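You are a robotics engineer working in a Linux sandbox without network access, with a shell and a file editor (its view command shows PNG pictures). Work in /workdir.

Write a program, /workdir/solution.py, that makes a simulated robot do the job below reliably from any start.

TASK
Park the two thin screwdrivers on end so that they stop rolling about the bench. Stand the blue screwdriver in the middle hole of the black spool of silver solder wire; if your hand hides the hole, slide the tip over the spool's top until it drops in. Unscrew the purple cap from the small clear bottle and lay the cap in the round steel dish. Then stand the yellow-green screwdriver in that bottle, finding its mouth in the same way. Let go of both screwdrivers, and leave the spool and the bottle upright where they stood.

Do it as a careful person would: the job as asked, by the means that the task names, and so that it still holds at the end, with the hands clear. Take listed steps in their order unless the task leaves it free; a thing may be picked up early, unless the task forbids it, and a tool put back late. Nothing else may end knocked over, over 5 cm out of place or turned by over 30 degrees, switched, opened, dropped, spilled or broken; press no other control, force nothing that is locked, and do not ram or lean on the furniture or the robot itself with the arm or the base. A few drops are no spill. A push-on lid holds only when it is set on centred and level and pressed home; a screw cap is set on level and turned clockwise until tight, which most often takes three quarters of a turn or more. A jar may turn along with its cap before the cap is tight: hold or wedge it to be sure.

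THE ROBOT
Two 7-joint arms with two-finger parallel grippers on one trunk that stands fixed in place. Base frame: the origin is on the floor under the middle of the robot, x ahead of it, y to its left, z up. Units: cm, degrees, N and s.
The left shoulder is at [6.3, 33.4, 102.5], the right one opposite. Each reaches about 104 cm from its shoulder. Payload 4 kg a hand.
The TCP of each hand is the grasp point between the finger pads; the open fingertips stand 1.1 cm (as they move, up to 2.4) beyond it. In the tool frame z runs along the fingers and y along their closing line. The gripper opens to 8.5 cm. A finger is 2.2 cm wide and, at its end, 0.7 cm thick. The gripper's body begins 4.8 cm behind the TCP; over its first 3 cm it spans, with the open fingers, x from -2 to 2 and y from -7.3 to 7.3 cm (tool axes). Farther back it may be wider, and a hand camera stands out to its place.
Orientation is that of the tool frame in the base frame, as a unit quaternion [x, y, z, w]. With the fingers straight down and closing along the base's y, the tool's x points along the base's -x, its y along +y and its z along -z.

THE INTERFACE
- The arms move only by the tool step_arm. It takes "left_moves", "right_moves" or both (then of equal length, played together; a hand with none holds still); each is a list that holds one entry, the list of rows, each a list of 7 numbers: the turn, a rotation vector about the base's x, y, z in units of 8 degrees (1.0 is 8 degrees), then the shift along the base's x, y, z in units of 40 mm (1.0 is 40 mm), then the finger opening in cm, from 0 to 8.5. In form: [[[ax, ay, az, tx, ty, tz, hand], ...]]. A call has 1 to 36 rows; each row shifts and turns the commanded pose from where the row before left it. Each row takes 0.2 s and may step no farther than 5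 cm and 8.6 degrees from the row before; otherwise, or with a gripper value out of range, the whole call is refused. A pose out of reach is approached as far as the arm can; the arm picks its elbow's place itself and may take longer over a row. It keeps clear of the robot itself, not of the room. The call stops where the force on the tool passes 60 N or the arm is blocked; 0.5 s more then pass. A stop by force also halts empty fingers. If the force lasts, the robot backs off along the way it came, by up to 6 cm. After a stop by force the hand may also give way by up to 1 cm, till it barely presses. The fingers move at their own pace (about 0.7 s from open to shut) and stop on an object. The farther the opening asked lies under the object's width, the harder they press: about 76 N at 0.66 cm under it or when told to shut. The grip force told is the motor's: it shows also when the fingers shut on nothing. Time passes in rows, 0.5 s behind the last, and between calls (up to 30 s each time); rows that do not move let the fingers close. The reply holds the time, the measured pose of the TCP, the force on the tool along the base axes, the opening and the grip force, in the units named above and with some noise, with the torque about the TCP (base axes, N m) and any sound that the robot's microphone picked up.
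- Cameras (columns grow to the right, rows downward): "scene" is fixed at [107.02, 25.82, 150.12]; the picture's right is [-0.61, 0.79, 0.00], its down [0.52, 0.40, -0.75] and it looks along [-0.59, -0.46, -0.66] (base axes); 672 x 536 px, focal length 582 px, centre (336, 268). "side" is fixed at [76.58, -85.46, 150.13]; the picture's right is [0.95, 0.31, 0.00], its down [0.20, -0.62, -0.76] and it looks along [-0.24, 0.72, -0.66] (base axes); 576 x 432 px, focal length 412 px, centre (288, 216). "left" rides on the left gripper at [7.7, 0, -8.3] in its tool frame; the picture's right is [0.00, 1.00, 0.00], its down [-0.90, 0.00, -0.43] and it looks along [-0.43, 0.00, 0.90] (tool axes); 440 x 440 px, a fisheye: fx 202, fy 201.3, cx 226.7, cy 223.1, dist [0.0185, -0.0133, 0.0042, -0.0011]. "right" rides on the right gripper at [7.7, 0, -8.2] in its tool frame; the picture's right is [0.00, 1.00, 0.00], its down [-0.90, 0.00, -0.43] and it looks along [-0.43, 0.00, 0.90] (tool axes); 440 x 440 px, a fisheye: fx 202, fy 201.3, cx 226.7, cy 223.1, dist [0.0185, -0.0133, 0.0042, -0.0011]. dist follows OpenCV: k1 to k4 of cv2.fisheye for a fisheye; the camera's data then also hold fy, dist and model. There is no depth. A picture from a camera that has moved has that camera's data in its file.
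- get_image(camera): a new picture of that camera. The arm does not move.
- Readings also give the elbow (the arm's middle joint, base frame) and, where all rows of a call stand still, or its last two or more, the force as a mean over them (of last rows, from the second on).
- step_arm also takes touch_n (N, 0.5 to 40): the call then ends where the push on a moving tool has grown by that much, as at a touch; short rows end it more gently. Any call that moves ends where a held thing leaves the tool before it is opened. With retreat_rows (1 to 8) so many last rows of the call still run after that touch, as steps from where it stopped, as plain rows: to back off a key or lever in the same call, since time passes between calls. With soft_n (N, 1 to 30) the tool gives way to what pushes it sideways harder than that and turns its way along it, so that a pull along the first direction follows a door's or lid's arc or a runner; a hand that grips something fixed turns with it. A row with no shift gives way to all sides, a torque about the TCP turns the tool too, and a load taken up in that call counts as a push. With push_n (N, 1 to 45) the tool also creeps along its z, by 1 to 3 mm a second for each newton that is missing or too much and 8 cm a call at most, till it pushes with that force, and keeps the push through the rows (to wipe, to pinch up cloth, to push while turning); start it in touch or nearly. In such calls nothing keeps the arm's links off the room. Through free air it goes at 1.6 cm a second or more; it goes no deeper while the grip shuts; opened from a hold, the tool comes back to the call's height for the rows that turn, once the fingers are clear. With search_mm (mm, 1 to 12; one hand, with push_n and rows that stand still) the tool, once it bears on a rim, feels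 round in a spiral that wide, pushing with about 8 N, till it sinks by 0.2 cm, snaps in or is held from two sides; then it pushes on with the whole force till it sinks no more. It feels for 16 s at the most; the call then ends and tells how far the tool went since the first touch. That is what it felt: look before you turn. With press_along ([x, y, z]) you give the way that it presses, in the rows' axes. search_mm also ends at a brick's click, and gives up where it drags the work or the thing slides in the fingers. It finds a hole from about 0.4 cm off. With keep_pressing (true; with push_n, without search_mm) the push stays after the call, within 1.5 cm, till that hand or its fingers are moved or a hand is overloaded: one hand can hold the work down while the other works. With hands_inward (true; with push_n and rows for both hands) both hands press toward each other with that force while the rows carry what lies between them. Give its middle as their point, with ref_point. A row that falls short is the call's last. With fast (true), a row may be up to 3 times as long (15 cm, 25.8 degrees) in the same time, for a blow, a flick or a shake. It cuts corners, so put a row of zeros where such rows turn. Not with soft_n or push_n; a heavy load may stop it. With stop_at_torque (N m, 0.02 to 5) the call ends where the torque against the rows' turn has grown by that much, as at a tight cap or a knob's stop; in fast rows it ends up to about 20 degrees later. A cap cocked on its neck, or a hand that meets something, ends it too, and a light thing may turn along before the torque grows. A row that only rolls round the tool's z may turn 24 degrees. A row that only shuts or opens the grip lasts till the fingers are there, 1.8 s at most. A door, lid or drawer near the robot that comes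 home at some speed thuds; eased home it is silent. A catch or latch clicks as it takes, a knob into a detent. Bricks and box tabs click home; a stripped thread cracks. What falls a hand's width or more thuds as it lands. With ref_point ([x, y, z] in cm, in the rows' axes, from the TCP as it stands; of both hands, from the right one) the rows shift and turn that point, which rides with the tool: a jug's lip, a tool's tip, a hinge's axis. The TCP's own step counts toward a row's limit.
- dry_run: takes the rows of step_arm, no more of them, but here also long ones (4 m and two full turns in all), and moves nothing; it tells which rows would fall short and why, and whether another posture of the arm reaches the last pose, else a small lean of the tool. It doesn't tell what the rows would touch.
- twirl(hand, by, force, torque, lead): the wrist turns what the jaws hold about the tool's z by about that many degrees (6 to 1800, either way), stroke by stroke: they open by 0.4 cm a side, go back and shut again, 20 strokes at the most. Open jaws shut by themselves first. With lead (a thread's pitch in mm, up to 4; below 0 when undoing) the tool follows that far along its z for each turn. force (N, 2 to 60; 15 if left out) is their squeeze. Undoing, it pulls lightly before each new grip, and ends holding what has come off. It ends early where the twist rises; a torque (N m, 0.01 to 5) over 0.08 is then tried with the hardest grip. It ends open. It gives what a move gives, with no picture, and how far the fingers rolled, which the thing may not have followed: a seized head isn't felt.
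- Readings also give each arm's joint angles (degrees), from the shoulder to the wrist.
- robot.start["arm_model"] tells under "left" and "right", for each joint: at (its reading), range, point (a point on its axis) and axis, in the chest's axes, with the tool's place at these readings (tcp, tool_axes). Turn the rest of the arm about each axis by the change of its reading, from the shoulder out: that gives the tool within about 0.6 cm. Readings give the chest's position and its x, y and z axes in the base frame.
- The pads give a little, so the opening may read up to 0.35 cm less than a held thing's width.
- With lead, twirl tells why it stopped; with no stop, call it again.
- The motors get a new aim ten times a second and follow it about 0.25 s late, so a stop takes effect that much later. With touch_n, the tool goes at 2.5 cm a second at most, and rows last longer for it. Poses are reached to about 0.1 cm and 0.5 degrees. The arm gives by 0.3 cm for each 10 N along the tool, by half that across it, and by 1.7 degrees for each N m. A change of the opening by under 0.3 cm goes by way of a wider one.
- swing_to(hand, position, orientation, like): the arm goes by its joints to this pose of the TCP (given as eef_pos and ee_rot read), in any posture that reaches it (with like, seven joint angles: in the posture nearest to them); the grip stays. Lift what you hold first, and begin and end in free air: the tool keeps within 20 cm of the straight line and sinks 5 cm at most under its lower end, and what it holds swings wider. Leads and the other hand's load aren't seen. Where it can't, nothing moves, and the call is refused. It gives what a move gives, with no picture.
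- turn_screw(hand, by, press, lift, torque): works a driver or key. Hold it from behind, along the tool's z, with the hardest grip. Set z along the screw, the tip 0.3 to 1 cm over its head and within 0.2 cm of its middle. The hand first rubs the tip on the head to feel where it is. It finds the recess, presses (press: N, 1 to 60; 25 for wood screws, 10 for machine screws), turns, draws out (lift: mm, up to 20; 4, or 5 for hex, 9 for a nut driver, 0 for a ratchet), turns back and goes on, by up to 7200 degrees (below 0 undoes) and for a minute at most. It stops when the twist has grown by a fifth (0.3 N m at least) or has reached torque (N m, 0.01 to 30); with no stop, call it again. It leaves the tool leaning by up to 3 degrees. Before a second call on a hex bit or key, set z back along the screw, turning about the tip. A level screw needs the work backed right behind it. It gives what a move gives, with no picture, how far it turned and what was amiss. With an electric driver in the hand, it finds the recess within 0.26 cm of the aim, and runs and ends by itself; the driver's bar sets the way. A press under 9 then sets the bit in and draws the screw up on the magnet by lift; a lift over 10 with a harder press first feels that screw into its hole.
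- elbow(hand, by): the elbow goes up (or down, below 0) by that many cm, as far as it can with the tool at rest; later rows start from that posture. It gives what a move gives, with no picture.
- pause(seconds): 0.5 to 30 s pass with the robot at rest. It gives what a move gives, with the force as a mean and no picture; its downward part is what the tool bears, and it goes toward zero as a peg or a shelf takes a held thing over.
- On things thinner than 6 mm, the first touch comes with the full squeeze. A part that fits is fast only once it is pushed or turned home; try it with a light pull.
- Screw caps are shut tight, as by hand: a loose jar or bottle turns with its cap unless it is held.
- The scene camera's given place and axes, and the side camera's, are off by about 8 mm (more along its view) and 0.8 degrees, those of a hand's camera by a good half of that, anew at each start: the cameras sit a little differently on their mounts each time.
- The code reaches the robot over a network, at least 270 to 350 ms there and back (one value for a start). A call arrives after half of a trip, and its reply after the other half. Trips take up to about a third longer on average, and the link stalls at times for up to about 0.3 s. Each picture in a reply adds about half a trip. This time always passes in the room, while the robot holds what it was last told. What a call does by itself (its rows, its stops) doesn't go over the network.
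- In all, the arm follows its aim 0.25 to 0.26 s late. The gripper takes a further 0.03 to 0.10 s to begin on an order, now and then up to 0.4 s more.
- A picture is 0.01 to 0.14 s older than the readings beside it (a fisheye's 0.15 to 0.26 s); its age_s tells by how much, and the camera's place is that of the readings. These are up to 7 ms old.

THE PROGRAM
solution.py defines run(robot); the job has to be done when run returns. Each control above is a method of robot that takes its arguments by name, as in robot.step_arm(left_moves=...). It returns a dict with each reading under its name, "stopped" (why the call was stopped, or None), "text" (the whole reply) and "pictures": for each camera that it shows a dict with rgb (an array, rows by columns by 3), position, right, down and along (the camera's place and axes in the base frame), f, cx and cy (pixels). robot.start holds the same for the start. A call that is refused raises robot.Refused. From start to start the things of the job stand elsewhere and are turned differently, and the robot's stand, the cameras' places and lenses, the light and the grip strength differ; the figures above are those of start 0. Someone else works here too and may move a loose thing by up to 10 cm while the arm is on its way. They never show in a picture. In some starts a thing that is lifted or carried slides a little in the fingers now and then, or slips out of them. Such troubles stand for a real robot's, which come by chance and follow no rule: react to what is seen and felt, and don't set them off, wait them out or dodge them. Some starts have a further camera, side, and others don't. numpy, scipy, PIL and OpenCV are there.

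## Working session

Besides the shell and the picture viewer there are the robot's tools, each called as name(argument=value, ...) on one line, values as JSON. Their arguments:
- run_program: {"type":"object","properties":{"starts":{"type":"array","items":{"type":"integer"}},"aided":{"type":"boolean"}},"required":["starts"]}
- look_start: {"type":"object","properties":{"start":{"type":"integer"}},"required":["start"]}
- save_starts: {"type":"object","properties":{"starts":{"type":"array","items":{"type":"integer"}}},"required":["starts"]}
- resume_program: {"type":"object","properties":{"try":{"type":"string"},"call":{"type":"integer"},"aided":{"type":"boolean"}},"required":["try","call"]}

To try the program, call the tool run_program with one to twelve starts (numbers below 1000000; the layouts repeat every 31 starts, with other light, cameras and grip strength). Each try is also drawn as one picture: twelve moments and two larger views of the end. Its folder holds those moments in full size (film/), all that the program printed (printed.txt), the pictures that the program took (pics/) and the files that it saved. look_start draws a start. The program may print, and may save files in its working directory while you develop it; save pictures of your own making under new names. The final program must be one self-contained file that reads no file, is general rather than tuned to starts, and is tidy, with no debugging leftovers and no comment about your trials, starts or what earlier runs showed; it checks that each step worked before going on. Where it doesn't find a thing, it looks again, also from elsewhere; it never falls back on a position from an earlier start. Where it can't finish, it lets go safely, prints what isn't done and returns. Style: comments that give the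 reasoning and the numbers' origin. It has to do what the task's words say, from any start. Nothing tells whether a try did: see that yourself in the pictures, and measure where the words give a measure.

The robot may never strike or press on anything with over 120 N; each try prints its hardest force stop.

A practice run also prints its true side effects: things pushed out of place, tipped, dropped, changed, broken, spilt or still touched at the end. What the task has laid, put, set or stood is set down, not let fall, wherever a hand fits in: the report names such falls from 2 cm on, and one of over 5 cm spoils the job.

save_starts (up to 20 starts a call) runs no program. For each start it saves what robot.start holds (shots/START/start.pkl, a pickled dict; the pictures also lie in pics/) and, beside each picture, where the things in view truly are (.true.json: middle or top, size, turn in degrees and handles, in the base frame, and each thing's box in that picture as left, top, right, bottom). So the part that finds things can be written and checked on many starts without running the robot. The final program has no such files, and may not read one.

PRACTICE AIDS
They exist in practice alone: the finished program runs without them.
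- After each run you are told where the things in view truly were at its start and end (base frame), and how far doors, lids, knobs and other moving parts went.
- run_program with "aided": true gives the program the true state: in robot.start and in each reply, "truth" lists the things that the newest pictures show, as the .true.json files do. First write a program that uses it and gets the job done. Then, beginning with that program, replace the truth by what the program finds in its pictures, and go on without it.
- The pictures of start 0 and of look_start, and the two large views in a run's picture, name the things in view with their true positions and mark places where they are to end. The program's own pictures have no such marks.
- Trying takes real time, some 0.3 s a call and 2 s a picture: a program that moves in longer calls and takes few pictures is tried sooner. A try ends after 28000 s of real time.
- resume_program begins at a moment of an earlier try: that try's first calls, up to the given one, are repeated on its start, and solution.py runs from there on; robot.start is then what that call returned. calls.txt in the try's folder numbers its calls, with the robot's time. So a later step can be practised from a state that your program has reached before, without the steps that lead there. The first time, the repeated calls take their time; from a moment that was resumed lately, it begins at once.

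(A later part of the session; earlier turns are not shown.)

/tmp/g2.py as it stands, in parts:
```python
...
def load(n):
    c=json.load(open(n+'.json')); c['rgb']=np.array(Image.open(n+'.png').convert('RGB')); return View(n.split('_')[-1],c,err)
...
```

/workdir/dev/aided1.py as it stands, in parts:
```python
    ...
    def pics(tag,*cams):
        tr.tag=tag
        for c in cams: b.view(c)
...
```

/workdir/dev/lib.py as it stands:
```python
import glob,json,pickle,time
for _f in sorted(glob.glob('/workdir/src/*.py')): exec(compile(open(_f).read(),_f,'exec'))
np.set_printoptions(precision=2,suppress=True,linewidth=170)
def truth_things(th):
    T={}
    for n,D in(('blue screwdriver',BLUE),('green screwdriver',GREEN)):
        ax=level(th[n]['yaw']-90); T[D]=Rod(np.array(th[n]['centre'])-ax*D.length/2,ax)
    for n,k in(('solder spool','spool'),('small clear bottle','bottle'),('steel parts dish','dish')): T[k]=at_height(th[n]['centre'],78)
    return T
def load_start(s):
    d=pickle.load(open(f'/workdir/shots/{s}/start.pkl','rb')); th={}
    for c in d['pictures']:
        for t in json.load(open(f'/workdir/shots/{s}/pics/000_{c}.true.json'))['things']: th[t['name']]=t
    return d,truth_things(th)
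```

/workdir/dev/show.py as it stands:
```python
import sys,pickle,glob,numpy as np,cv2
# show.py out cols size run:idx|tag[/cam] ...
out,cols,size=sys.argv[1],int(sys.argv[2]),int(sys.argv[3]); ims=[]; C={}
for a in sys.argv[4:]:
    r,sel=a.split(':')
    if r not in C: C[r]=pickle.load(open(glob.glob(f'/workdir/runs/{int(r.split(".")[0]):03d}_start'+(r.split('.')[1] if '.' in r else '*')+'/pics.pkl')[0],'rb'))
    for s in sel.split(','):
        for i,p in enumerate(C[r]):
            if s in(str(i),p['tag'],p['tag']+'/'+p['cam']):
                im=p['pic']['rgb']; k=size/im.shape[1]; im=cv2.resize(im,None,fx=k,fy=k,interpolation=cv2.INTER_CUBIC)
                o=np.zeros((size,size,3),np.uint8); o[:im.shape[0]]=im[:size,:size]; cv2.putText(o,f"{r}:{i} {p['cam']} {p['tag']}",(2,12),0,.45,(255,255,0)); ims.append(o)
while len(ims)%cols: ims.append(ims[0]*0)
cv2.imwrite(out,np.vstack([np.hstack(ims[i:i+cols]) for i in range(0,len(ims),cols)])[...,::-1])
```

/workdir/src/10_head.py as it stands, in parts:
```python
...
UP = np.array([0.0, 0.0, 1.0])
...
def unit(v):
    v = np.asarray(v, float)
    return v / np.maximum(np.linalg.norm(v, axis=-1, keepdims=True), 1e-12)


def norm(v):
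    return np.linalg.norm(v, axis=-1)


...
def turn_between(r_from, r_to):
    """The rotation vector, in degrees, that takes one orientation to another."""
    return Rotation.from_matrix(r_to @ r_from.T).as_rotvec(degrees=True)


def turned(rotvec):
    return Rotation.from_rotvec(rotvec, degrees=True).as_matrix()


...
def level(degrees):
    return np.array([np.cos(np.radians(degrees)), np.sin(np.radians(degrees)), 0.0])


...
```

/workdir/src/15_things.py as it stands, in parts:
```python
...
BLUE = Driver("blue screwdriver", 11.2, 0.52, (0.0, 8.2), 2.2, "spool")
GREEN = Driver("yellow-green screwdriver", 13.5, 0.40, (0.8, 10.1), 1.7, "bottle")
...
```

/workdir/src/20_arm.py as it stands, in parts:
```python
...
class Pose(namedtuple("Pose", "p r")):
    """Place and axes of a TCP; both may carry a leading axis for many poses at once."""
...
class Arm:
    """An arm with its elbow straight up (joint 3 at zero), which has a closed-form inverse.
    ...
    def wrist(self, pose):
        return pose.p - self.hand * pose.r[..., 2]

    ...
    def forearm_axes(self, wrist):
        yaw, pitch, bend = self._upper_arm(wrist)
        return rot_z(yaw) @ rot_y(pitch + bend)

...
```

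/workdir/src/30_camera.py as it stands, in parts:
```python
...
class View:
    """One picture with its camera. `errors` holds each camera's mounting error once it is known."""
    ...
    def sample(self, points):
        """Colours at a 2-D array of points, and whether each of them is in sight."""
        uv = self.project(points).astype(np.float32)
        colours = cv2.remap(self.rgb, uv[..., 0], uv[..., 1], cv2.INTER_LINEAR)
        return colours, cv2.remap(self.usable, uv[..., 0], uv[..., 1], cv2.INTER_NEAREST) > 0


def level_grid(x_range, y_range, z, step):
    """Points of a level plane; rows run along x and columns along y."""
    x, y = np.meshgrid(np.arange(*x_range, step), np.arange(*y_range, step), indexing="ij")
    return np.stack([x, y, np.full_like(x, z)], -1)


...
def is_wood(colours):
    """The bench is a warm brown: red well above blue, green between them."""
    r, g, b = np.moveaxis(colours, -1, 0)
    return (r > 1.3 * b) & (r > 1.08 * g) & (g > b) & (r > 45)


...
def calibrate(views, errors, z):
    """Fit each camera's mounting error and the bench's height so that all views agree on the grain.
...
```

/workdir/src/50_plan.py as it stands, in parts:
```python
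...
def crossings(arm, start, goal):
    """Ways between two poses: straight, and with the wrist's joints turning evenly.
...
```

View /workdir/pics/b.png

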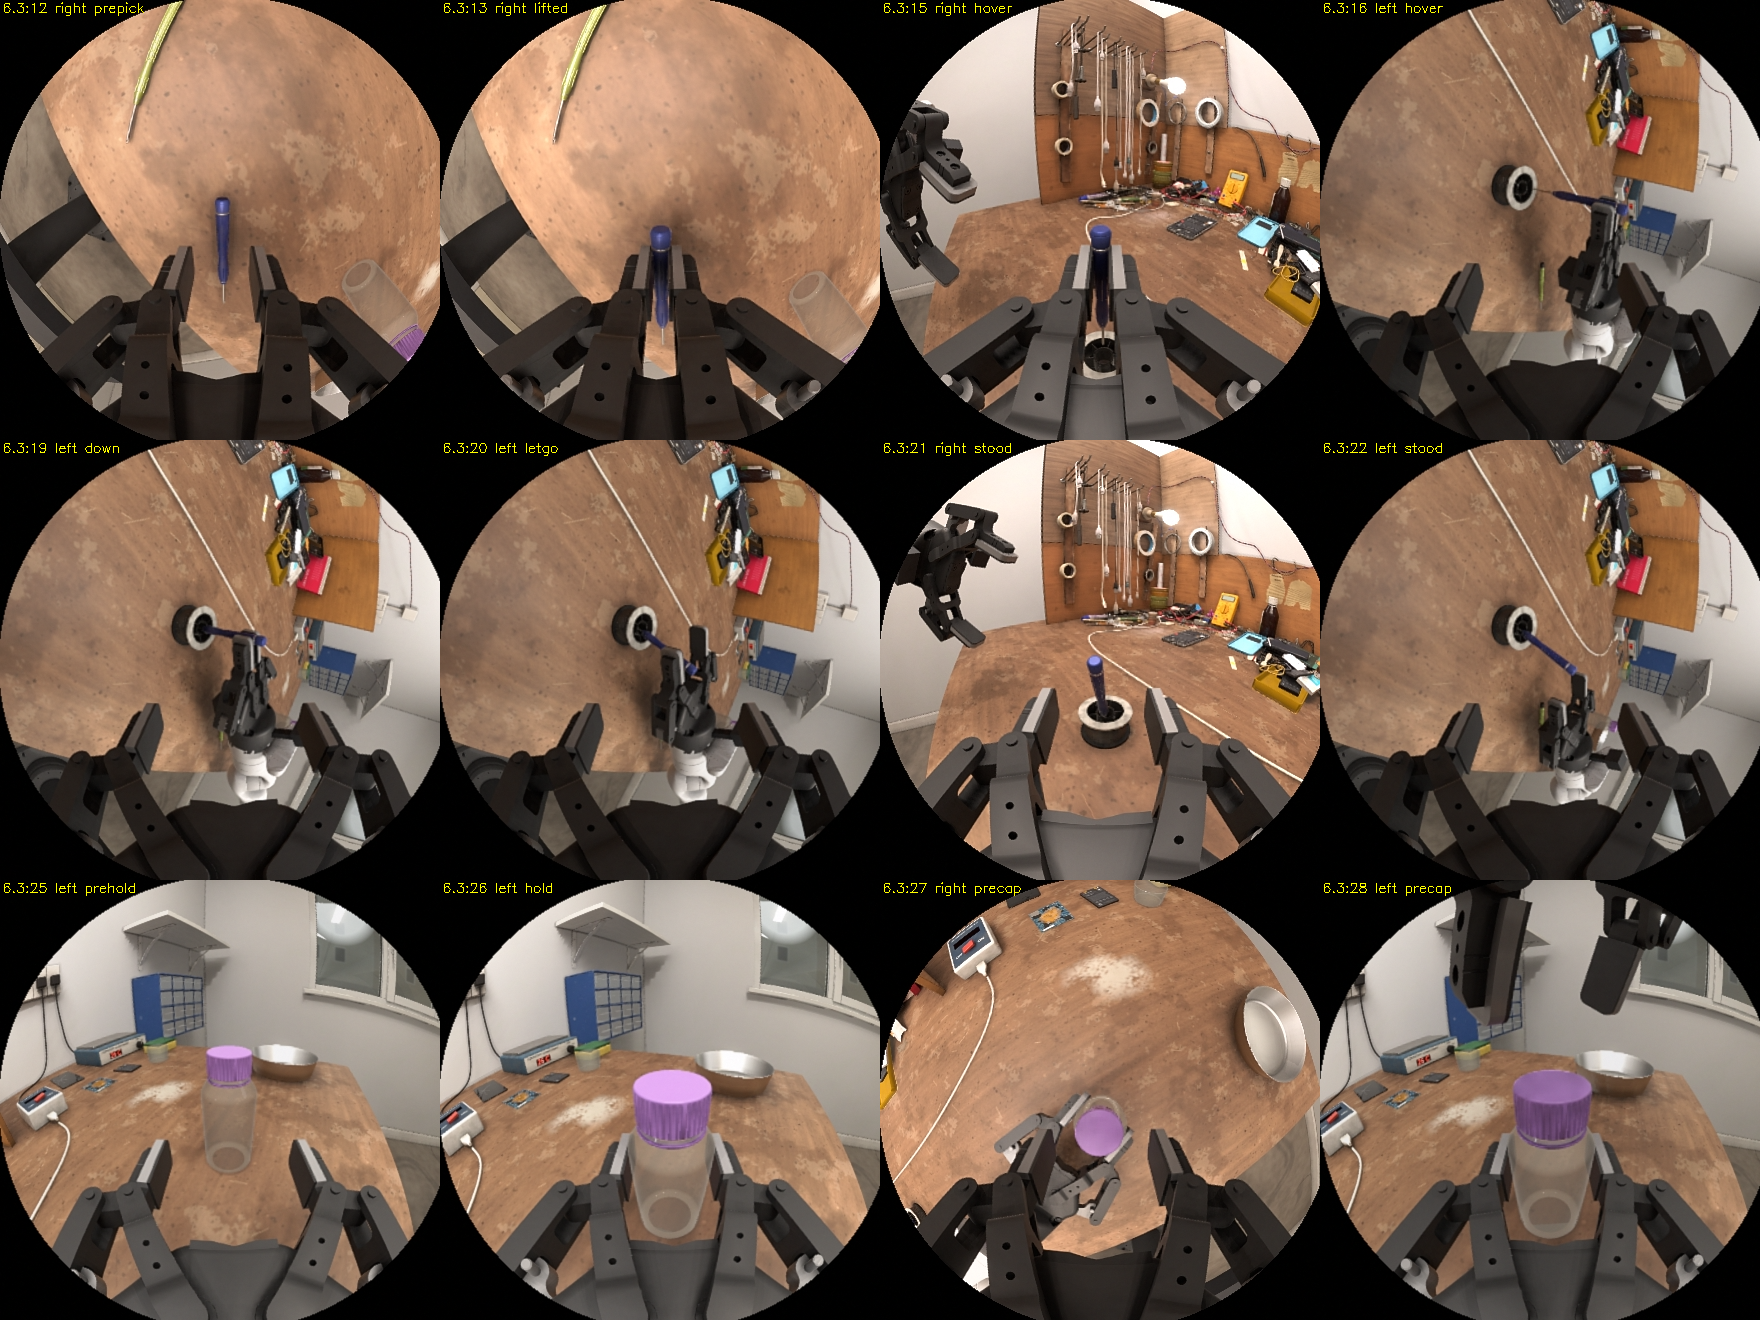

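View /workdir/pics/c.png

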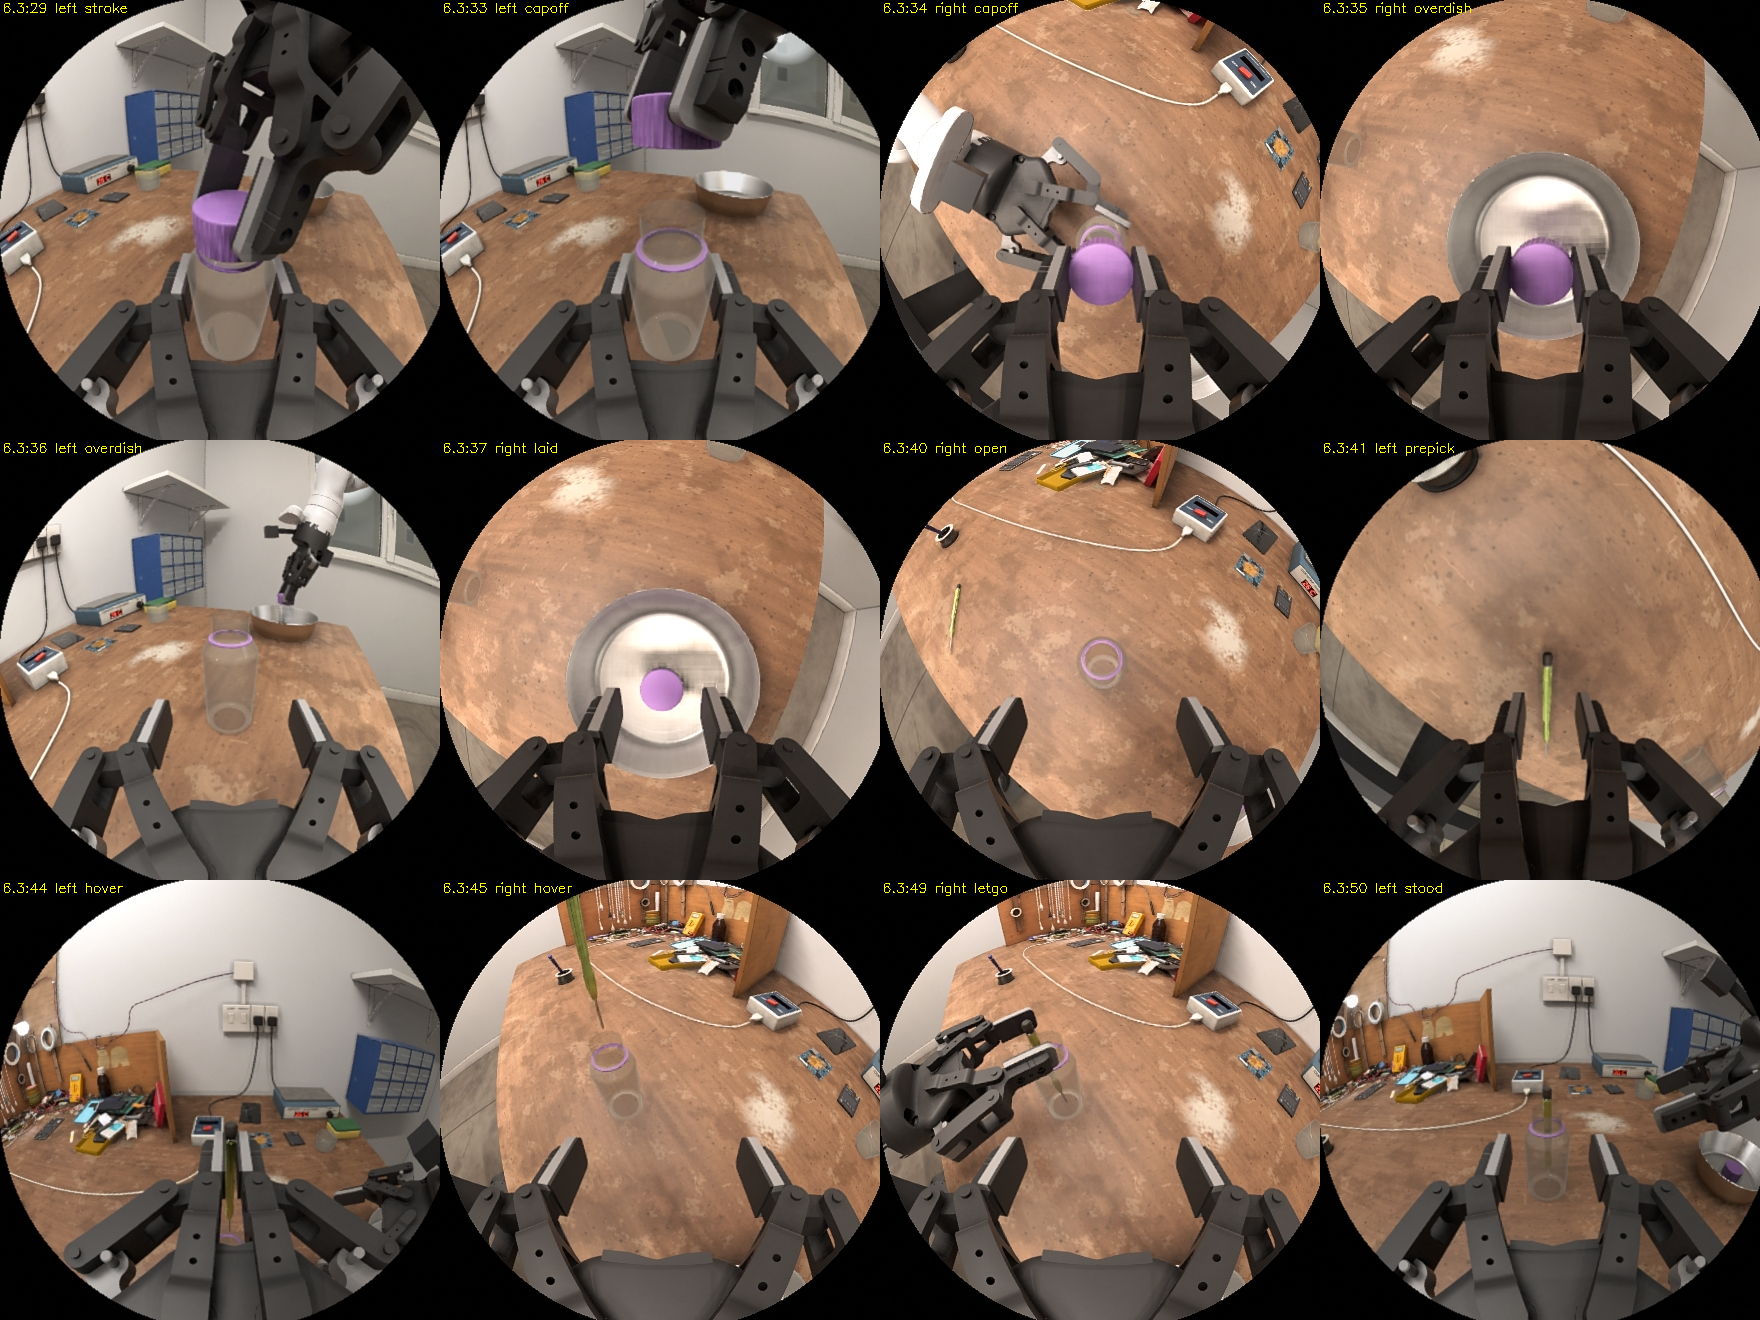

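```bash
cd /workdir && grep -E "step_|swing" runs/006_start1/trace.txt | sed -E 's/ M \[[^]]*\]//; s/ t [0-9.]+//' | cut -c1-150 | awk 'NR<=32 || NR>=112'
```

```text
[1]   swing r   [52.06, -38.01, 106.5] F [0.4, 0.0, 0.1] g 8.53 q [7, 1, 24, 113, -26, 37, 43] 
[2]   swing l   [51.98, 37.97, 106.55] F [0.4, -0.9, -0.7] g 8.51 q [-4, 1, 12, 113, -25, 37, 43] 
[5]   step_ l 9  [64.04, 13.16, 98.49] F [-0.5, 0.5, 0.1] g 8.51 q [-1, 29, -8, 94, -44, 38, 81] 
[8]   step_ l 27  [61.97, 24.88, 97.32] F [0.4, -0.4, -0.4] g 8.51 q [33, 45, 54, 67, -35, 84, -135] 
[11]   step_ l 14  [64.07, 32.98, 98.55] F [0.2, 1.2, 0.7] g 8.51 q [54, 39, 55, 96, 14, 37, -72] 
[14]   step_ l 11  [52.01, 37.98, 106.4] F [-0.1, -0.2, -0.5] g 8.51 q [-3, 1, 13, 113, -25, 37, 43] 
[17]   step_ r 9  [63.91, -12.9, 98.42] F [1.3, 0.6, 0.7] g 8.53 q [8, 29, 5, 94, -52, 42, 87] 
[20]   step_ r 27  [62.0, -25.17, 97.49] F [-0.2, 0.5, -0.3] g 8.53 q [35, 47, 61, 66, -40, 87, -132] 
[23]   step_ r 14  [64.03, -32.9, 98.53] F [0.1, 0.2, 0.5] g 8.53 q [57, 42, 61, 96, 6, 36, -66] 
[26]   step_ r 11  [52.09, -38.05, 106.58] F [0.2, -1.0, 0.0] g 8.53 q [9, 1, 26, 113, -25, 37, 43] 
[28]   step_ r 15  [66.74, -17.43, 85.68] F [0.8, -0.1, 0.3] g 3.21 q [42, 62, 49, 55, -23, 77, -89] 
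[30]   step_ r 5  [66.95, -17.52, 81.13] F [0.9, 0.0, -0.2] g 3.21 q [41, 66, 48, 56, -24, 72, -89] 
[31]   step_ r 15 {'touch_n': 2.5} [66.96, -17.38, 80.58] F [-1.0, 0.4, 0.8] g 3.21 q [41, 66, 48, 56, -24, 72, -89] stopped in row 12 (right hand): t
[32]   step_ r 2  [66.92, -17.41, 80.67] F [-0.6, 0.3, -0.1] g 3.21 q [41, 66, 48, 56, -24, 72, -89] 
[33]   step_ r 1  [66.92, -17.41, 80.68] F [0.17, -0.36, -0.15] g 1.6 q [41, 66, 48, 56, -24, 72, -89] 
[34]   step_ r 1  [66.92, -17.41, 80.68] F [0.0, 0.12, 0.13] g 1.0 q [41, 66, 48, 56, -24, 72, -89] 
[36]   step_ r 5  [66.8, -17.38, 83.77] F [-0.2, -0.1, -0.2] g 1.0 q [41, 64, 48, 55, -23, 75, -89] 
[40]   step_ r 36  [78.63, -10.33, 93.86] F [0.5, 0.6, 0.4] g 1.0 q [50, 71, 39, 43, 29, 66, 58] 
[41]   step_ r 6  [80.49, -9.11, 91.76] F [0.3, -0.2, -0.3] g 1.0 q [52, 73, 39, 49, 40, 57, 76] 
[42]   step_ r 1  [80.59, -9.33, 91.63] F [0.6, 0.3, -0.4] g 1.0 q [52, 73, 38, 48, 39, 58, 77] 
[44]   step_ l 13  [80.93, 8.81, 92.39] F [0.7, 0.1, 0.8] g 8.51 q [-7, 77, -8, 36, -71, 76, 20] 
[49]   step_ r 11 {'touch_n': 2.5} [80.48, -9.14, 88.54] F [0.7, -0.1, 0.2] g 1.0 q [52, 76, 39, 49, 40, 56, 73] 
[50]   step_ r 27 {'touch_n': 2} [80.48, -9.11, 87.34] F [0.2, 0.4, 0.9] g 1.0 q [52, 77, 40, 48, 38, 56, 74] stopped in row 22 (right hand): the forc
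[53]   step_ r 1  [80.44, -9.11, 87.34] F [0.14, -0.22, 0.01] g 2.05 q [52, 77, 40, 48, 38, 56, 74] 
[54]   step_ r 1  [80.44, -9.13, 87.34] F [0.23, 0.15, 0.0] g 5.05 q [52, 77, 40, 48, 38, 56, 74] 
[56]   step_ r 11  [75.41, -4.79, 89.8] F [-1.3, 0.8, 0.3] g 5.05 q [58, 74, 39, 52, 38, 60, 73] 
[62]   step_ l 13  [52.22, 37.86, 106.69] F [-0.3, 1.0, 0.2] g 8.51 q [-6, 1, 10, 113, -25, 37, 42] 
[64]   step_ r 19  [51.99, -38.07, 106.41] F [0.0, 0.1, 0.8] g 8.5 q [28, 0, 45, 114, -26, 37, 44] 
[66]   step_ l 22  [73.75, -23.65, 85.11] F [-1.1, 0.3, 0.0] g 7.53 q [79, 101, 84, 57, 24, 13, -121] 
[68]   step_ l 8  [80.67, -24.8, 84.64] F [1.0, 0.5, 0.1] g 7.53 q [66, 100, 82, 36, 24, 22, -116] 
[69]   step_ l 1  [80.59, -24.85, 84.55] F [-0.15, 0.01, -0.21] g 5.46 q [66, 100, 82, 36, 24, 22, -116] 
[70]   step_ l 1  [80.6, -24.84, 84.54] F [-0.18, 0.12, 0.13] g 4.68 q [66, 100, 82, 36, 24, 22, -116] 
```

```bash
cd /workdir && grep -E "step_|swing" runs/006_start1/trace.txt | sed -E 's/ M \[[^]]*\]//; s/ t [0-9.]+//' | cut -c1-140 | tail -22; python3 - <<'E'
import pickle
P=pickle.load(open('/workdir/runs/006_start1/pics.pkl','rb'))
for i in (25,27,50,51):
    s=P[i]['state']; print(i,P[i]['tag'],{k:v for k,v in s.items() if 'elbow' in k or 'joint' in k or 'pos' in k})
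print(P[51]['state']['text'])
print(P[0]['state']['arm_model']['left'])
E
python3 dev/show.py pics/a.png 3 560 6.1:46,47,48,49,50,51
```

```text
[154]   step_ r 1  [82.02, -47.19, 81.17] F [0.04, -0.11, -0.06] g 4.61 q [-7, 67, 27, 42, -42, 61, 52] 
[155]   step_ r 7  [81.98, -47.05, 87.18] F [0.0, 0.6, -0.4] g 4.61 q [-7, 63, 28, 39, -40, 67, 48] 
[160]   step_ l 22  [52.01, 37.88, 106.69] F [0.0, -0.5, -0.8] g 8.49 q [0, 1, 16, 113, -25, 37, 42] 
[162]   step_ r 11  [51.99, -37.82, 106.52] F [-0.1, 0.6, 0.5] g 8.53 q [13, 0, 30, 114, -26, 37, 44] 
[164]   step_ r 9  [78.19, -28.01, 94.52] F [-0.5, 0.7, -0.1] g 8.53 q [3, 46, 18, 68, -50, 53, 73] 
[167]   step_ r 9  [51.8, -38.05, 106.57] F [-0.6, -0.9, 0.2] g 8.53 q [15, 0, 32, 114, -26, 37, 44] 
[169]   step_ r 19  [69.3, -12.36, 85.43] F [1.1, 0.6, 0.5] g 3.25 q [34, 65, 52, 46, -46, 85, -121] 
[171]   step_ r 5  [68.8, -12.11, 81.09] F [0.4, 0.9, -0.2] g 3.25 q [36, 67, 53, 52, -48, 79, -119] 
[172]   step_ r 18 {'touch_n': 2.5} [68.87, -12.1, 80.34] F [0.1, 0.4, 0.8] g 3.25 q [36, 68, 52, 52, -48, 78, -118] stopped in row 13 (righ
[173]   step_ r 2  [68.98, -12.19, 80.5] F [0.7, -0.1, -0.1] g 3.25 q [35, 68, 52, 50, -48, 79, -119] 
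[174]   step_ r 1  [68.95, -12.17, 80.49] F [-0.06, 0.05, 0.12] g 1.65 q [35, 68, 52, 50, -48, 79, -119] 
[175]   step_ r 1  [68.95, -12.17, 80.49] F [0.18, -0.34, 0.26] g 0.76 q [35, 68, 52, 50, -48, 79, -119] 
[177]   step_ r 5  [69.02, -12.13, 83.58] F [-0.2, 0.5, -0.1] g 0.76 q [35, 66, 53, 48, -47, 82, -120] 
[181]   step_ r 27  [79.94, -24.01, 102.51] F [-0.1, 1.4, -0.7] g 0.76 q [63, 88, 89, 78, 3, 25, -91] 
[182]   step_ r 1  [80.04, -23.69, 102.39] F [0.4, 0.4, -0.2] g 0.76 q [63, 88, 89, 78, 3, 26, -91] 
[184]   step_ l 17  [78.86, -9.66, 90.2] F [1.0, 0.6, -0.1] g 8.49 q [4, 78, -23, 40, -63, 56, 110] 
[189]   step_ r 36 {'touch_n': 2.5} [79.99, -23.64, 91.63] F [-0.4, 0.5, 0.4] g 0.76 q [63, 100, 88, 76, -1, 27, -99] 
[190]   step_ r 2 {'touch_n': 2.5} [80.03, -23.72, 90.98] F [0.3, 0.4, -0.5] g 0.76 q [63, 101, 88, 76, -1, 27, -100] 
[191]   step_ r 26 {'touch_n': 2} [80.04, -23.62, 90.28] F [0.2, -0.5, 1.3] g 0.76 q [63, 102, 88, 75, -2, 27, -100] stopped in row 13 (righ
[194]   step_ r 1  [80.02, -23.6, 90.29] F [0.27, 0.01, 0.04] g 2.06 q [63, 101, 88, 75, -2, 28, -100] 
[195]   step_ r 1  [80.02, -23.61, 90.29] F [0.13, -0.2, 0.41] g 5.03 q [63, 101, 88, 75, -2, 28, -100] 
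[197]   step_ r 11  [75.2, -21.08, 90.18] F [24.6, -14.7, -1.9] g 4.96 q [68, 101, 87, 75, -2, 37, -99] 
25 prehold {'left_eef_pos': [73.75, -23.65, 85.11], 'left_joint angles': [79.4, 100.8, 83.9, 56.9, 23.6, 13.4, -121.0], 'left_elbow': [14.81, -6.93, 93.95], 'right_eef_pos': [52.0, -38.08, 106.43], 'right_joint angles': [27.6, 0.2, 44.8, 113.9, -26.3, 37.0, 44.2], 'right_elbow': [7.06, -33.09, 144.49], "left joints allow a turn about the tool's z of": [330.0, -110.0], 'chest position': [0.01, 0.0, 102.49]}
27 precap {'left_eef_pos': [80.6, -24.84, 84.54], 'left_joint angles': [66.0, 100.4, 82.2, 35.5, 23.7, 21.7, -116.2], 'left_elbow': [23.99, -4.08, 94.09], 'right_eef_pos': [81.22, -25.07, 94.45], 'right_joint angles': [20.2, 56.7, 42.0, 44.5, -37.0, 67.7, 8.5], 'right_elbow': [39.49, -21.6, 124.97], "right joints allow a turn about the tool's z of": [190.0, -180.0], 'chest position': [-0.0, 0.0, 102.49]}
50 down {'left_eef_pos': [78.85, -9.65, 90.21], 'left_joint angles': [4.3, 78.2, -23.4, 40.3, -63.0, 56.0, 110.5], 'left_elbow': [47.28, 30.24, 111.25], 'right_eef_pos': [80.04, -23.62, 90.28], 'right_joint angles': [63.0, 101.6, 88.3, 75.0, -1.7, 27.4, -100.2], 'right_elbow': [25.9, 3.1, 93.44], 'chest position': [0.01, 0.0, 102.49]}
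51 letgo {'left_eef_pos': [78.85, -9.65, 90.21], 'left_joint angles': [4.3, 78.2, -23.4, 40.3, -63.0, 56.0, 110.5], 'left_elbow': [47.28, 30.24, 111.25], 'right_eef_pos': [80.02, -23.61, 90.29], 'right_joint angles': [62.9, 101.4, 88.1, 74.7, -1.6, 27.9, -99.9], 'right_elbow': [25.58, 3.14, 93.47], "right joints allow a turn about the tool's z of": [110.0, -320.0], 'chest position': [0.01, 0.0, 102.49]}
time: 339.1
left_eef_pos: [78.85, -9.65, 90.21]
left_ee_rot: [0.608, -0.509, 0.466, 0.391]
left_ft_force: [0.1, 0.3, 0.4]
left_mean force: [-0.26, 0.04, 0.19]
left_moment: [0.01, 0.01, -0.01]
left_finger_gap: 8.49
left_gripper_force: 0.1
left_joint angles: [4.3, 78.2, -23.4, 40.3, -63.0, 56.0, 110.5]
left_elbow: [47.28, 30.24, 111.25]
right_eef_pos: [80.02, -23.61, 90.29]
right_ee_rot: [0.665, -0.24, 0.664, 0.242]
right_ft_force: [-1.2, 0.7, -0.1]
right_mean force: [0.13, -0.2, 0.41]
right_moment: [0.02, -0.01, 0.02]
right_finger_gap: 5.03
right_gripper_force: 0.1
right_joint angles: [62.9, 101.4, 88.1, 74.7, -1.6, 27.9, -99.9]
right_elbow: [25.58, 3.14, 93.47]
right joints allow a turn about the tool's z of: [110.0, -320.0]
chest position: [0.01, 0.0, 102.49]
chest axes: [[1.0, 0.0, 0.0], [0.0, 1.0, 0.0], [0.0, 0.0, 1.0]]
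{'at': [39.99, 14.77, -1.7, 64.34, 0.44, 100.9, 138.46], 'range': [[-175.0, 175.0], [-126.0, 126.0], [-175.0, 175.0], [2.0, 145.0], [-175.0, 175.0], [-117.0, 117.0], [-175.0, 175.0]], 'point': [[6.0, 33.0, -12.84], [6.35, 33.41, 0.0], [10.86, 30.45, 20.34], [14.55, 26.53, 40.69], [29.45, 12.48, 44.64], [37.22, 5.57, 46.64], [37.21, 5.55, 29.89]], 'axis': [[0.0, 0.0, -1.0], [0.6426, 0.7662, 0.0], [0.1953, -0.1638, 0.967], [0.6643, 0.7475, -0.0076], [0.7349, -0.6512, 0.1891], [0.6632, 0.7484, 0.0], [0.0, 0.0, -1.0]], 'slides': [False, False, False, False, False, False, False], 'tcp': [37.21, 5.55, 15.69], 'tool_axes': [[-1.0, 0.0002, 0.0], [0.0002, 1.0, 0.0], [0.0, 0.0, -1.0]]}
```

View /workdir/pics/a.png

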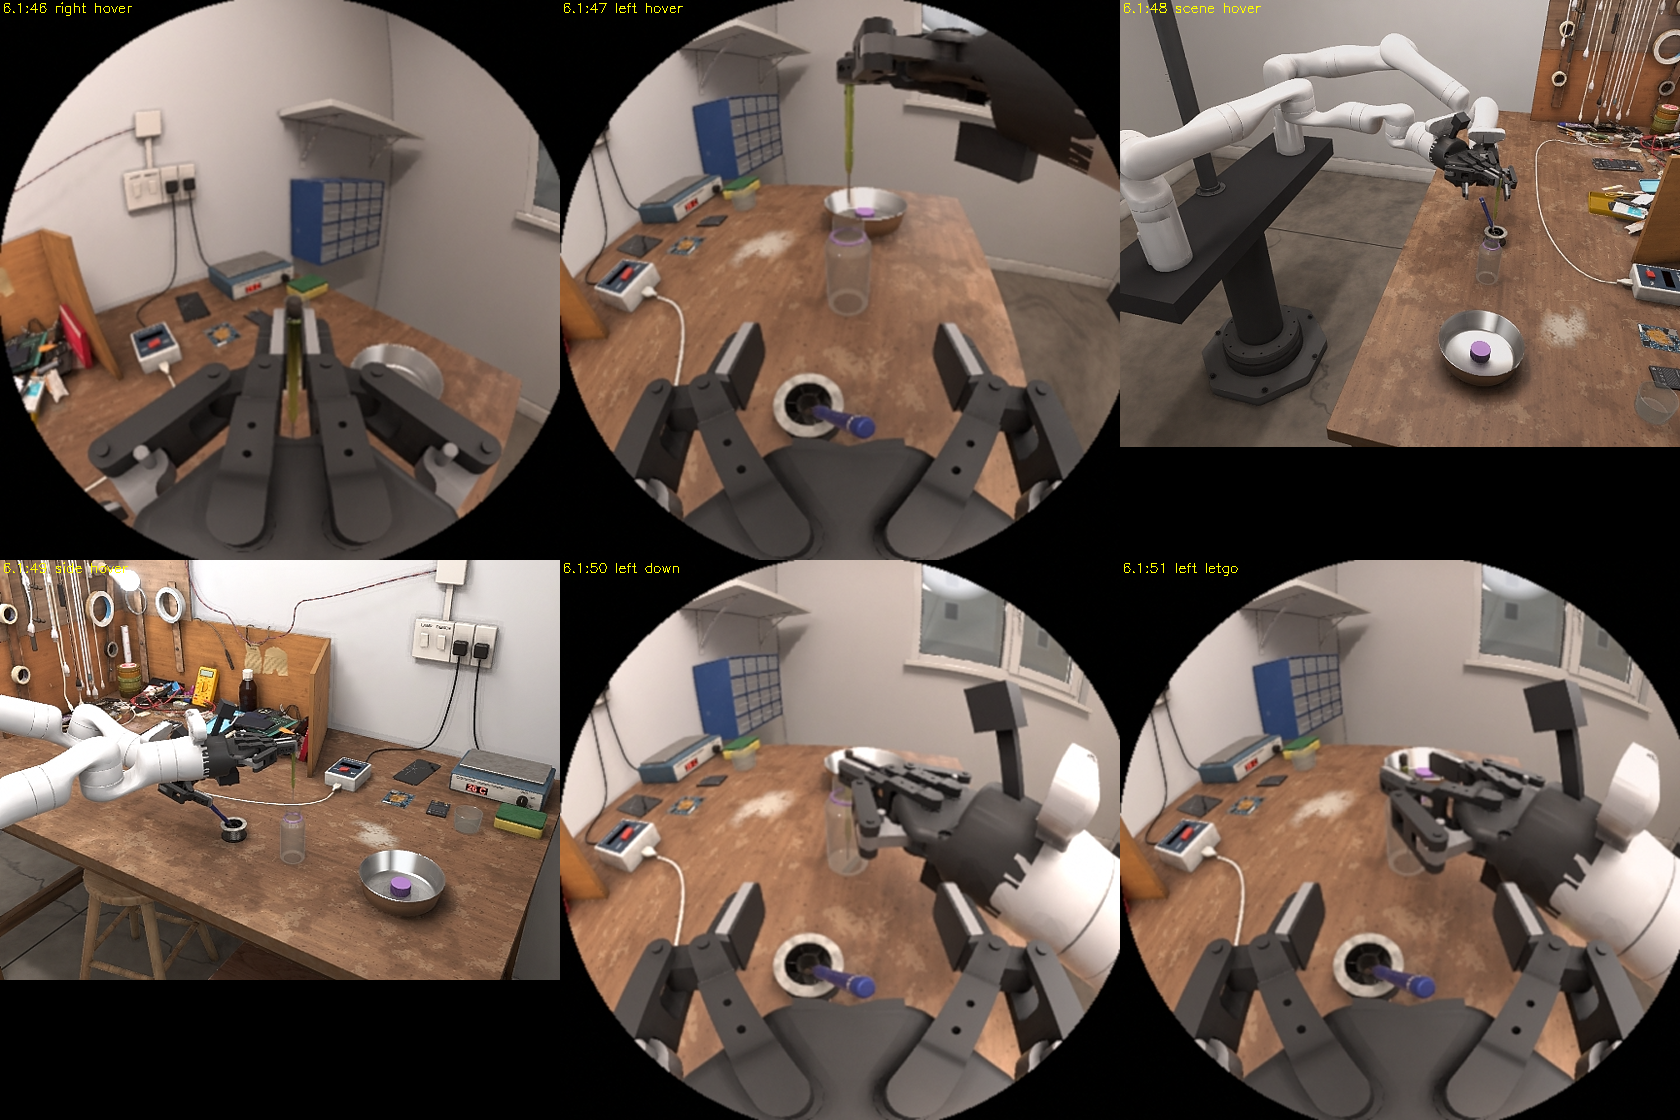

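```bash
cd /workdir && cat > /tmp/elb.py <<'E'
exec(open('/workdir/dev/lib.py').read())
P=pickle.load(open('/workdir/runs/006_start1/pics.pkl','rb')); st=P[0]['state']; chest=np.array(st['chest position'])
def chain(m,q):
    pts=np.array(m['point'])+chest; ax=unit(np.array(m['axis'])); tcp=np.array(m['tcp'])+chest; R=np.array(m['tool_axes']).T
    turn=np.eye(3); P=[pts[0]]; A=[]; nx=np.vstack([pts[1:],tcp]); T=turned(ax*(q-m['at'])[:,None])
    for k in range(7):
        A.append(turn@ax[k]); turn=turn@T[k]; P.append(P[-1]+turn@(nx[k]-pts[k]))
    return np.array(P),np.array(A),turn@R
def sim(m,q,path,W):
    for p,r in zip(*path):
        for _ in range(2):
            Pt,A,R=chain(m,q); J=np.vstack([np.cross(A,Pt[-1]-Pt[:-1]).T/100,A.T])
            e=np.append((p-Pt[-1])/100,np.radians(turn_between(R,r)))
            q=q+np.degrees(W*(J.T@np.linalg.solve((J*W)@J.T+1e-4*np.eye(6),e)))
    return q,chain(m,q)[0][3]
for run,pairs in (('1',[(4,5,'left'),(5,6,'left'),(6,7,'left'),(8,12,'right'),(13,15,'right'),(13,16,'left'),(13,25,'left'),(25,27,'right'),(44,46,'right'),(44,47,'left')]),('3',[(8,12,'right'),(13,15,'right'),(13,16,'left'),(13,25,'left'),(25,27,'right'),(42,44,'left'),(42,45,'right')]),('4',[(8,12,'right'),(13,15,'right'),(13,16,'left'),(13,25,'left'),(25,27,'right'),(41,43,'right'),(41,44,'left')])):
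  P=pickle.load(open(f'/workdir/runs/006_start{run}/pics.pkl','rb')); st=P[0]['state']
  for a,b,h in pairs:
    m=st['arm_model'][h]; arm=Arm(m,chest); ps=[Pose(np.array(P[i]['state'][h+'_eef_pos']),Rotation.from_quat(P[i]['state'][h+'_ee_rot']).as_matrix()) for i in (a,b)]
    q0=np.array(P[a]['state'][h+'_joint angles']); q1=np.array(P[b]['state'][h+'_joint angles'])
    q,e=sim(m,q0,crossings(arm,*ps)[2],np.ones(7)); w=arm.wrist(ps[1]); nom=w-arm.fore*arm.forearm_axes(w)[:,2]
    print(run,a,b,q1.round(),q.round(),'elbow err sim %.1f nominal %.1f'%(norm(e-P[b]['state'][h+'_elbow']),norm(nom-P[b]['state'][h+'_elbow'])))
E
python3 /tmp/elb.py
```

```text
1 4 5 [ -1.  29.  -8.  94. -44.  38.  81.] [ -0.  29.  -7.  94. -45.  39.  82.] elbow err sim 0.4 nominal 2.5
1 5 6 [  33.   45.   54.   67.  -35.   84. -135.] [  33.   45.   54.   67.  -35.   84. -135.] elbow err sim 0.3 nominal 12.5
1 6 7 [ 54.  39.  55.  96.  14.  37. -72.] [ 54.  39.  55.  96.  14.  37. -73.] elbow err sim 0.3 nominal 14.4
1 8 12 [ 42.  62.  49.  55. -23.  77. -89.] [ 40.  61.  45.  55. -19.  76. -91.] elbow err sim 1.3 nominal 11.6
1 13 15 [52. 73. 38. 48. 39. 58. 77.] [50. 72. 32. 48. 46. 60. 74.] elbow err sim 1.9 nominal 8.8
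1 13 16 [ -7.  77.  -8.  36. -71.  76.  20.] [ -6.  77.  -8.  36. -71.  77.  20.] elbow err sim 0.1 nominal 2.1
1 13 25 [  79.  101.   84.   57.   24.   13. -121.] [  79.   98.   78.   57.   42.   15. -134.] elbow err sim 2.1 nominal 23.1
1 25 27 [ 20.  57.  42.  44. -37.  68.   8.] [ 21.  57.  45.  45. -39.  68.   9.] elbow err sim 0.6 nominal 7.7
1 44 46 [ 63.  88.  89.  78.   3.  26. -91.] [ 63.  88.  89.  78.   3.  26. -91.] elbow err sim 0.3 nominal 30.3
1 44 47 [  4.  78. -23.  40. -63.  56. 110.] [  5.  78. -22.  40. -65.  56. 111.] elbow err sim 0.3 nominal 5.4
3 8 12 [23. 66.  7. 31. -6. 84. 46.] [24. 65. 10. 31. -8. 84. 46.] elbow err sim 0.6 nominal 0.4
3 13 15 [  14.  104. -101.   40.  -13.    8.  121.] [ 13.  98. -81.  40. -62.  14. 152.] elbow err sim 4.3 nominal 20.0
3 13 16 [-17.  43.   6.  93. -84.  50.  34.] [-16.  43.   8.  93. -85.  51.  35.] elbow err sim 0.8 nominal 1.2
3 13 25 [  2.  86. -36.  51. -82.  44. 141.] [  4.  85. -29.  52. -89.  48. 141.] elbow err sim 1.8 nominal 10.3
3 25 27 [ 19.  62.  14.  27.   1.  78. -43.] [ 16.  62.   2.  26.  13.  78. -46.] elbow err sim 1.8 nominal 1.4
3 42 44 [ 72.  85.  80.  47.  18.  25. -99.] [ 72.  86.  82.  47.  14.  25. -96.] elbow err sim 0.6 nominal 17.4
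3 42 45 [-33.  67. -39.  54. -23.  54.  91.] [-33.  67. -38.  54. -23.  54.  91.] elbow err sim 0.3 nominal 10.7
4 8 12 [ 22.  59.  22.  50. -11.  92.  24.] [ 24.  60.  26.  51. -15.  92.  26.] elbow err sim 0.9 nominal 4.6
4 13 15 [-10.  65. -24.  65. -50.  73. 122.] [-12.  66. -28.  65. -46.  71. 120.] elbow err sim 1.3 nominal 8.1
4 13 16 [ 74.  44.  22. 106.  68.  42. -45.] [ 61.  43.   4. 106.  77.  53. -50.] elbow err sim 6.7 nominal 7.3
4 13 25 [  92.  101.   83.   64.   14.   18. -113.] [  83.   85.   47.   63.   81.   36. -150.] elbow err sim 13.5 nominal 26.1
4 25 27 [ 19.  54.  31.  44. -15.  83. -69.] [ 18.  54.  27.  44. -12.  82. -70.] elbow err sim 0.8 nominal 5.4
4 41 43 [  64.   69.   60.   88.   55.   46. -130.] [  66.   71.   64.   88.   50.   43. -126.] elbow err sim 2.1 nominal 21.7
4 41 44 [ 10.  75. -13.  45. -76.  57. 115.] [ 10.  75. -12.  45. -77.  57. 115.] elbow err sim 0.2 nominal 3.5
```

```bash
cd /workdir && cat >> dev/lib.py <<'E'
import os
def load_run(name):
    f=glob.glob(f'/workdir/runs/{int(name.split(".")[0]):03d}_start{name.split(".")[1]}')[0]
    return f,pickle.load(open(f+'/pics.pkl','rb'))
E
cat > /tmp/col.py <<'E'
exec(open('/workdir/dev/lib.py').read())
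for name in ['4.0','6.1','6.2','6.3','6.4','6.5','6.7']:
    f,P=load_run(name); err={}
    V=[View(p['cam'],p['pic'],err) for p in P if p['tag'] in('cal','start')]
    z,res=calibrate(V,err,78.0); pickle.dump(err,open(f+'/err.pkl','wb')); print(name,round(z,2),round(res,3))
    th=P[11]['truth']; T=truth_things(th)
    if name=='6.1': print({k:v for k,v in th.items() if k in('blue screwdriver','lid')}); print(P[23]['truth']['blue screwdriver'])
    S={'blue':T[BLUE].butt+np.linspace(2,7,20)[:,None]*T[BLUE].axis,'green':T[GREEN].butt+np.linspace(2,9,20)[:,None]*T[GREEN].axis,
       'cap':T['bottle']+np.linspace(10,11.4,8)[:,None]*UP,'ring':np.array([T['spool']+2.9*UP+2.25*level(a) for a in range(0,360,20)]),
       'hub':np.array([T['spool']+2.9*UP+1.*level(a) for a in range(0,360,20)]),'dish':np.array([T['dish']+4.3*UP+6.5*level(a) for a in range(0,360,20)])}
    for cam in ('scene','side','left','right'):
        vs=[v for v in V if v.name==cam]
        if not vs: continue
        g=level_grid((62,90),(-55,40),78,1.); c=np.concatenate([c[s] for c,s in (v.sample(g) for v in vs)]); w=np.median(c[is_wood(c)],0); o=f'{cam:6s} wood {w.astype(int)} '
        for k,pts in S.items():
            c=np.concatenate([c[s] for c,s in (v.sample(pts[None]) for v in vs)])
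            if len(c): o+=f'{k} {np.median(c,0).astype(int)} '
        print(o)
E
python3 /tmp/col.py; cp runs/004_start0/err.pkl runs/005_start0/
```

```text
4.0 77.94 0.044
scene  wood [158 119  92] blue [ 74  71 106] green [173 171  93] cap [220 165 215] ring [213 193 170] hub [29 26 23] dish [132 119 106] 
side   wood [128  90  63] blue [63 53 76] green [216 214 159] cap [176 126 181] ring [188 174 154] hub [18 13  9] dish [117 109  96] 
left   wood [155 112  80] blue [70 60 82] green [151 141  80] cap [216 156 224] ring [203 191 171] hub [30 25 20] dish [163 148 133] 
right  wood [166 120  87] blue [ 87  77 116] green [192 190 107] cap [247 182 254] ring [225 211 190] hub [33 28 23] dish [131 122 110] 
6.1 77.98 0.049
{'blue screwdriver': {'name': 'blue screwdriver', 'centre': [67.4, -21.1, 78.5], 'size': [1.1, 11.2, 1.1], 'yaw': 8.0, 'tilt': 1, 'foot_top_z': [77.8, 79.1]}, 'lid': {'name': 'lid', 'centre': [81.6, -25.1, 88.6], 'size': [3.6, 3.6, 1.9], 'yaw': 0.0, 'tilt': 0, 'foot_top_z': [87.6, 89.5]}}
{'name': 'blue screwdriver', 'centre': [80.2, -9.2, 83.3], 'size': [1.1, 11.2, 1.1], 'yaw': -151.0, 'tilt': 121, 'foot_top_z': [78.4, 88.3]}
scene  wood [151 112  87] blue [ 67  66 112] green [148 144  81] cap [194 141 208] ring [201 188 193] hub [47 38 44] dish [140 134 130] 
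side   wood [163 121  93] blue [ 70  68 109] green [168 168  95] cap [210 156 232] ring [233 224 212] hub [24 21 19] dish [136 132 127] 
left   wood [183 135 103] blue [ 94  82 115] green [218 199 142] cap [207 150 211] ring [223 205 189] hub [35 29 24] dish [159 144 137] 
right  wood [193 141 108] blue [105  90 127] green [211 197 120] cap [242 174 242] ring [244 224 208] hub [40 32 28] dish [174 160 151] 
6.2 77.94 0.05
scene  wood [148 100  73] blue [ 71  65 100] green [213 203 115] cap [213 141 201] ring [202 178 158] hub [28 23 20] dish [176 158 145] 
side   wood [122  86  63] blue [168 115 173] green [227 219 143] cap [171 116 176] ring [182 169 155] hub [21 16 13] dish [129 122 115] 
left   wood [168 125  94] blue [ 89  74 101] green [216 208 121] cap [203 148 213] ring [221 210 192] hub [29 25 21] dish [199 191 180] 
right  wood [145 102  74] blue [66 59 93] green [222 213 142] cap [210 145 209] ring [200 182 165] hub [28 24 18] dish [140 129 118] 
6.3 78.04 0.038
scene  wood [170 136 107] blue [ 80  82 139] green [192 202 138] cap [220 171 254] ring [230 233 227] hub [42 40 37] dish [149 152 148] 
side   wood [196 149 115] blue [ 94  90 138] green [225 217 142] cap [251 187 253] ring [252 252 245] hub [37 31 27] dish [164 155 147] 
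left   wood [189 145 111] blue [ 83  74 102] green [209 199 144] cap [215 162 226] ring [241 233 223] hub [41 37 31] dish [170 163 154] 
right  wood [214 158 121] blue [116 102 152] green [243 231 143] cap [254 191 254] ring [252 246 232] hub [42 34 27] dish [165 151 140] 
6.4 77.91 0.044
scene  wood [131  99  81] blue [ 86  85 128] green [199 202 140] cap [182 135 198] ring [181 170 160] hub [18 14 13] dish [126 117 114] 
side   wood [130  92  73] blue [68 53 74] green [202 194 160] cap [181 129 202] ring [188 175 170] hub [13 10  9] dish [115 104 104] 
left   wood [189 137 107] blue [115 100 128] green [217 198 146] cap [212 157 221] ring [250 235 225] hub [40 35 32] dish [190 168 165] 
right  wood [172 127  98] blue [ 87  78 124] green [185 181 110] cap [230 171 252] ring [240 229 217] hub [33 30 28] dish [157 145 142] 
6.5 77.98 0.047
scene  wood [135  95  70] blue [52 50 87] green [150 144  76] cap [188 133 194] ring [197 182 166] hub [26 22 18] dish [159 147 138] 
side   wood [152 110  87] blue [ 68  64 102] green [210 204 153] cap [202 143 218] ring [221 206 195] hub [29 24 22] dish [169 156 150] 
left   wood [177 134 106] blue [ 78  76 128] green [202 193 130] cap [216 162 237] ring [238 229 218] hub [30 27 24] dish [190 182 175] 
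right  wood [163 119  94] blue [ 82  70 104] green [180 171 103] cap [215 154 234] ring [222 206 196] hub [28 23 21] dish [145 133 129] 
6.7 77.93 0.056
scene  wood [171 134 105] blue [ 69  67 103] green [232 233 189] cap [235 182 245] ring [200 187 169] hub [32 27 23] dish [163 151 137] 
side   wood [160 123  93] blue [ 85  82 121] green [178 180  97] cap [220 171 226] ring [203 190 171] hub [29 26 21] dish [142 131 119] 
left   wood [199 139  94] blue [105  84 115] green [232 209 131] cap [254 220 254] ring [245 219 184] hub [42 33 25] dish [198 170 144] 
right  wood [168 123  86] blue [109  92 113] green [151 134  75] cap [224 168 232] ring [185 170 150] hub [66 59 49] dish [136 127 117] 
```

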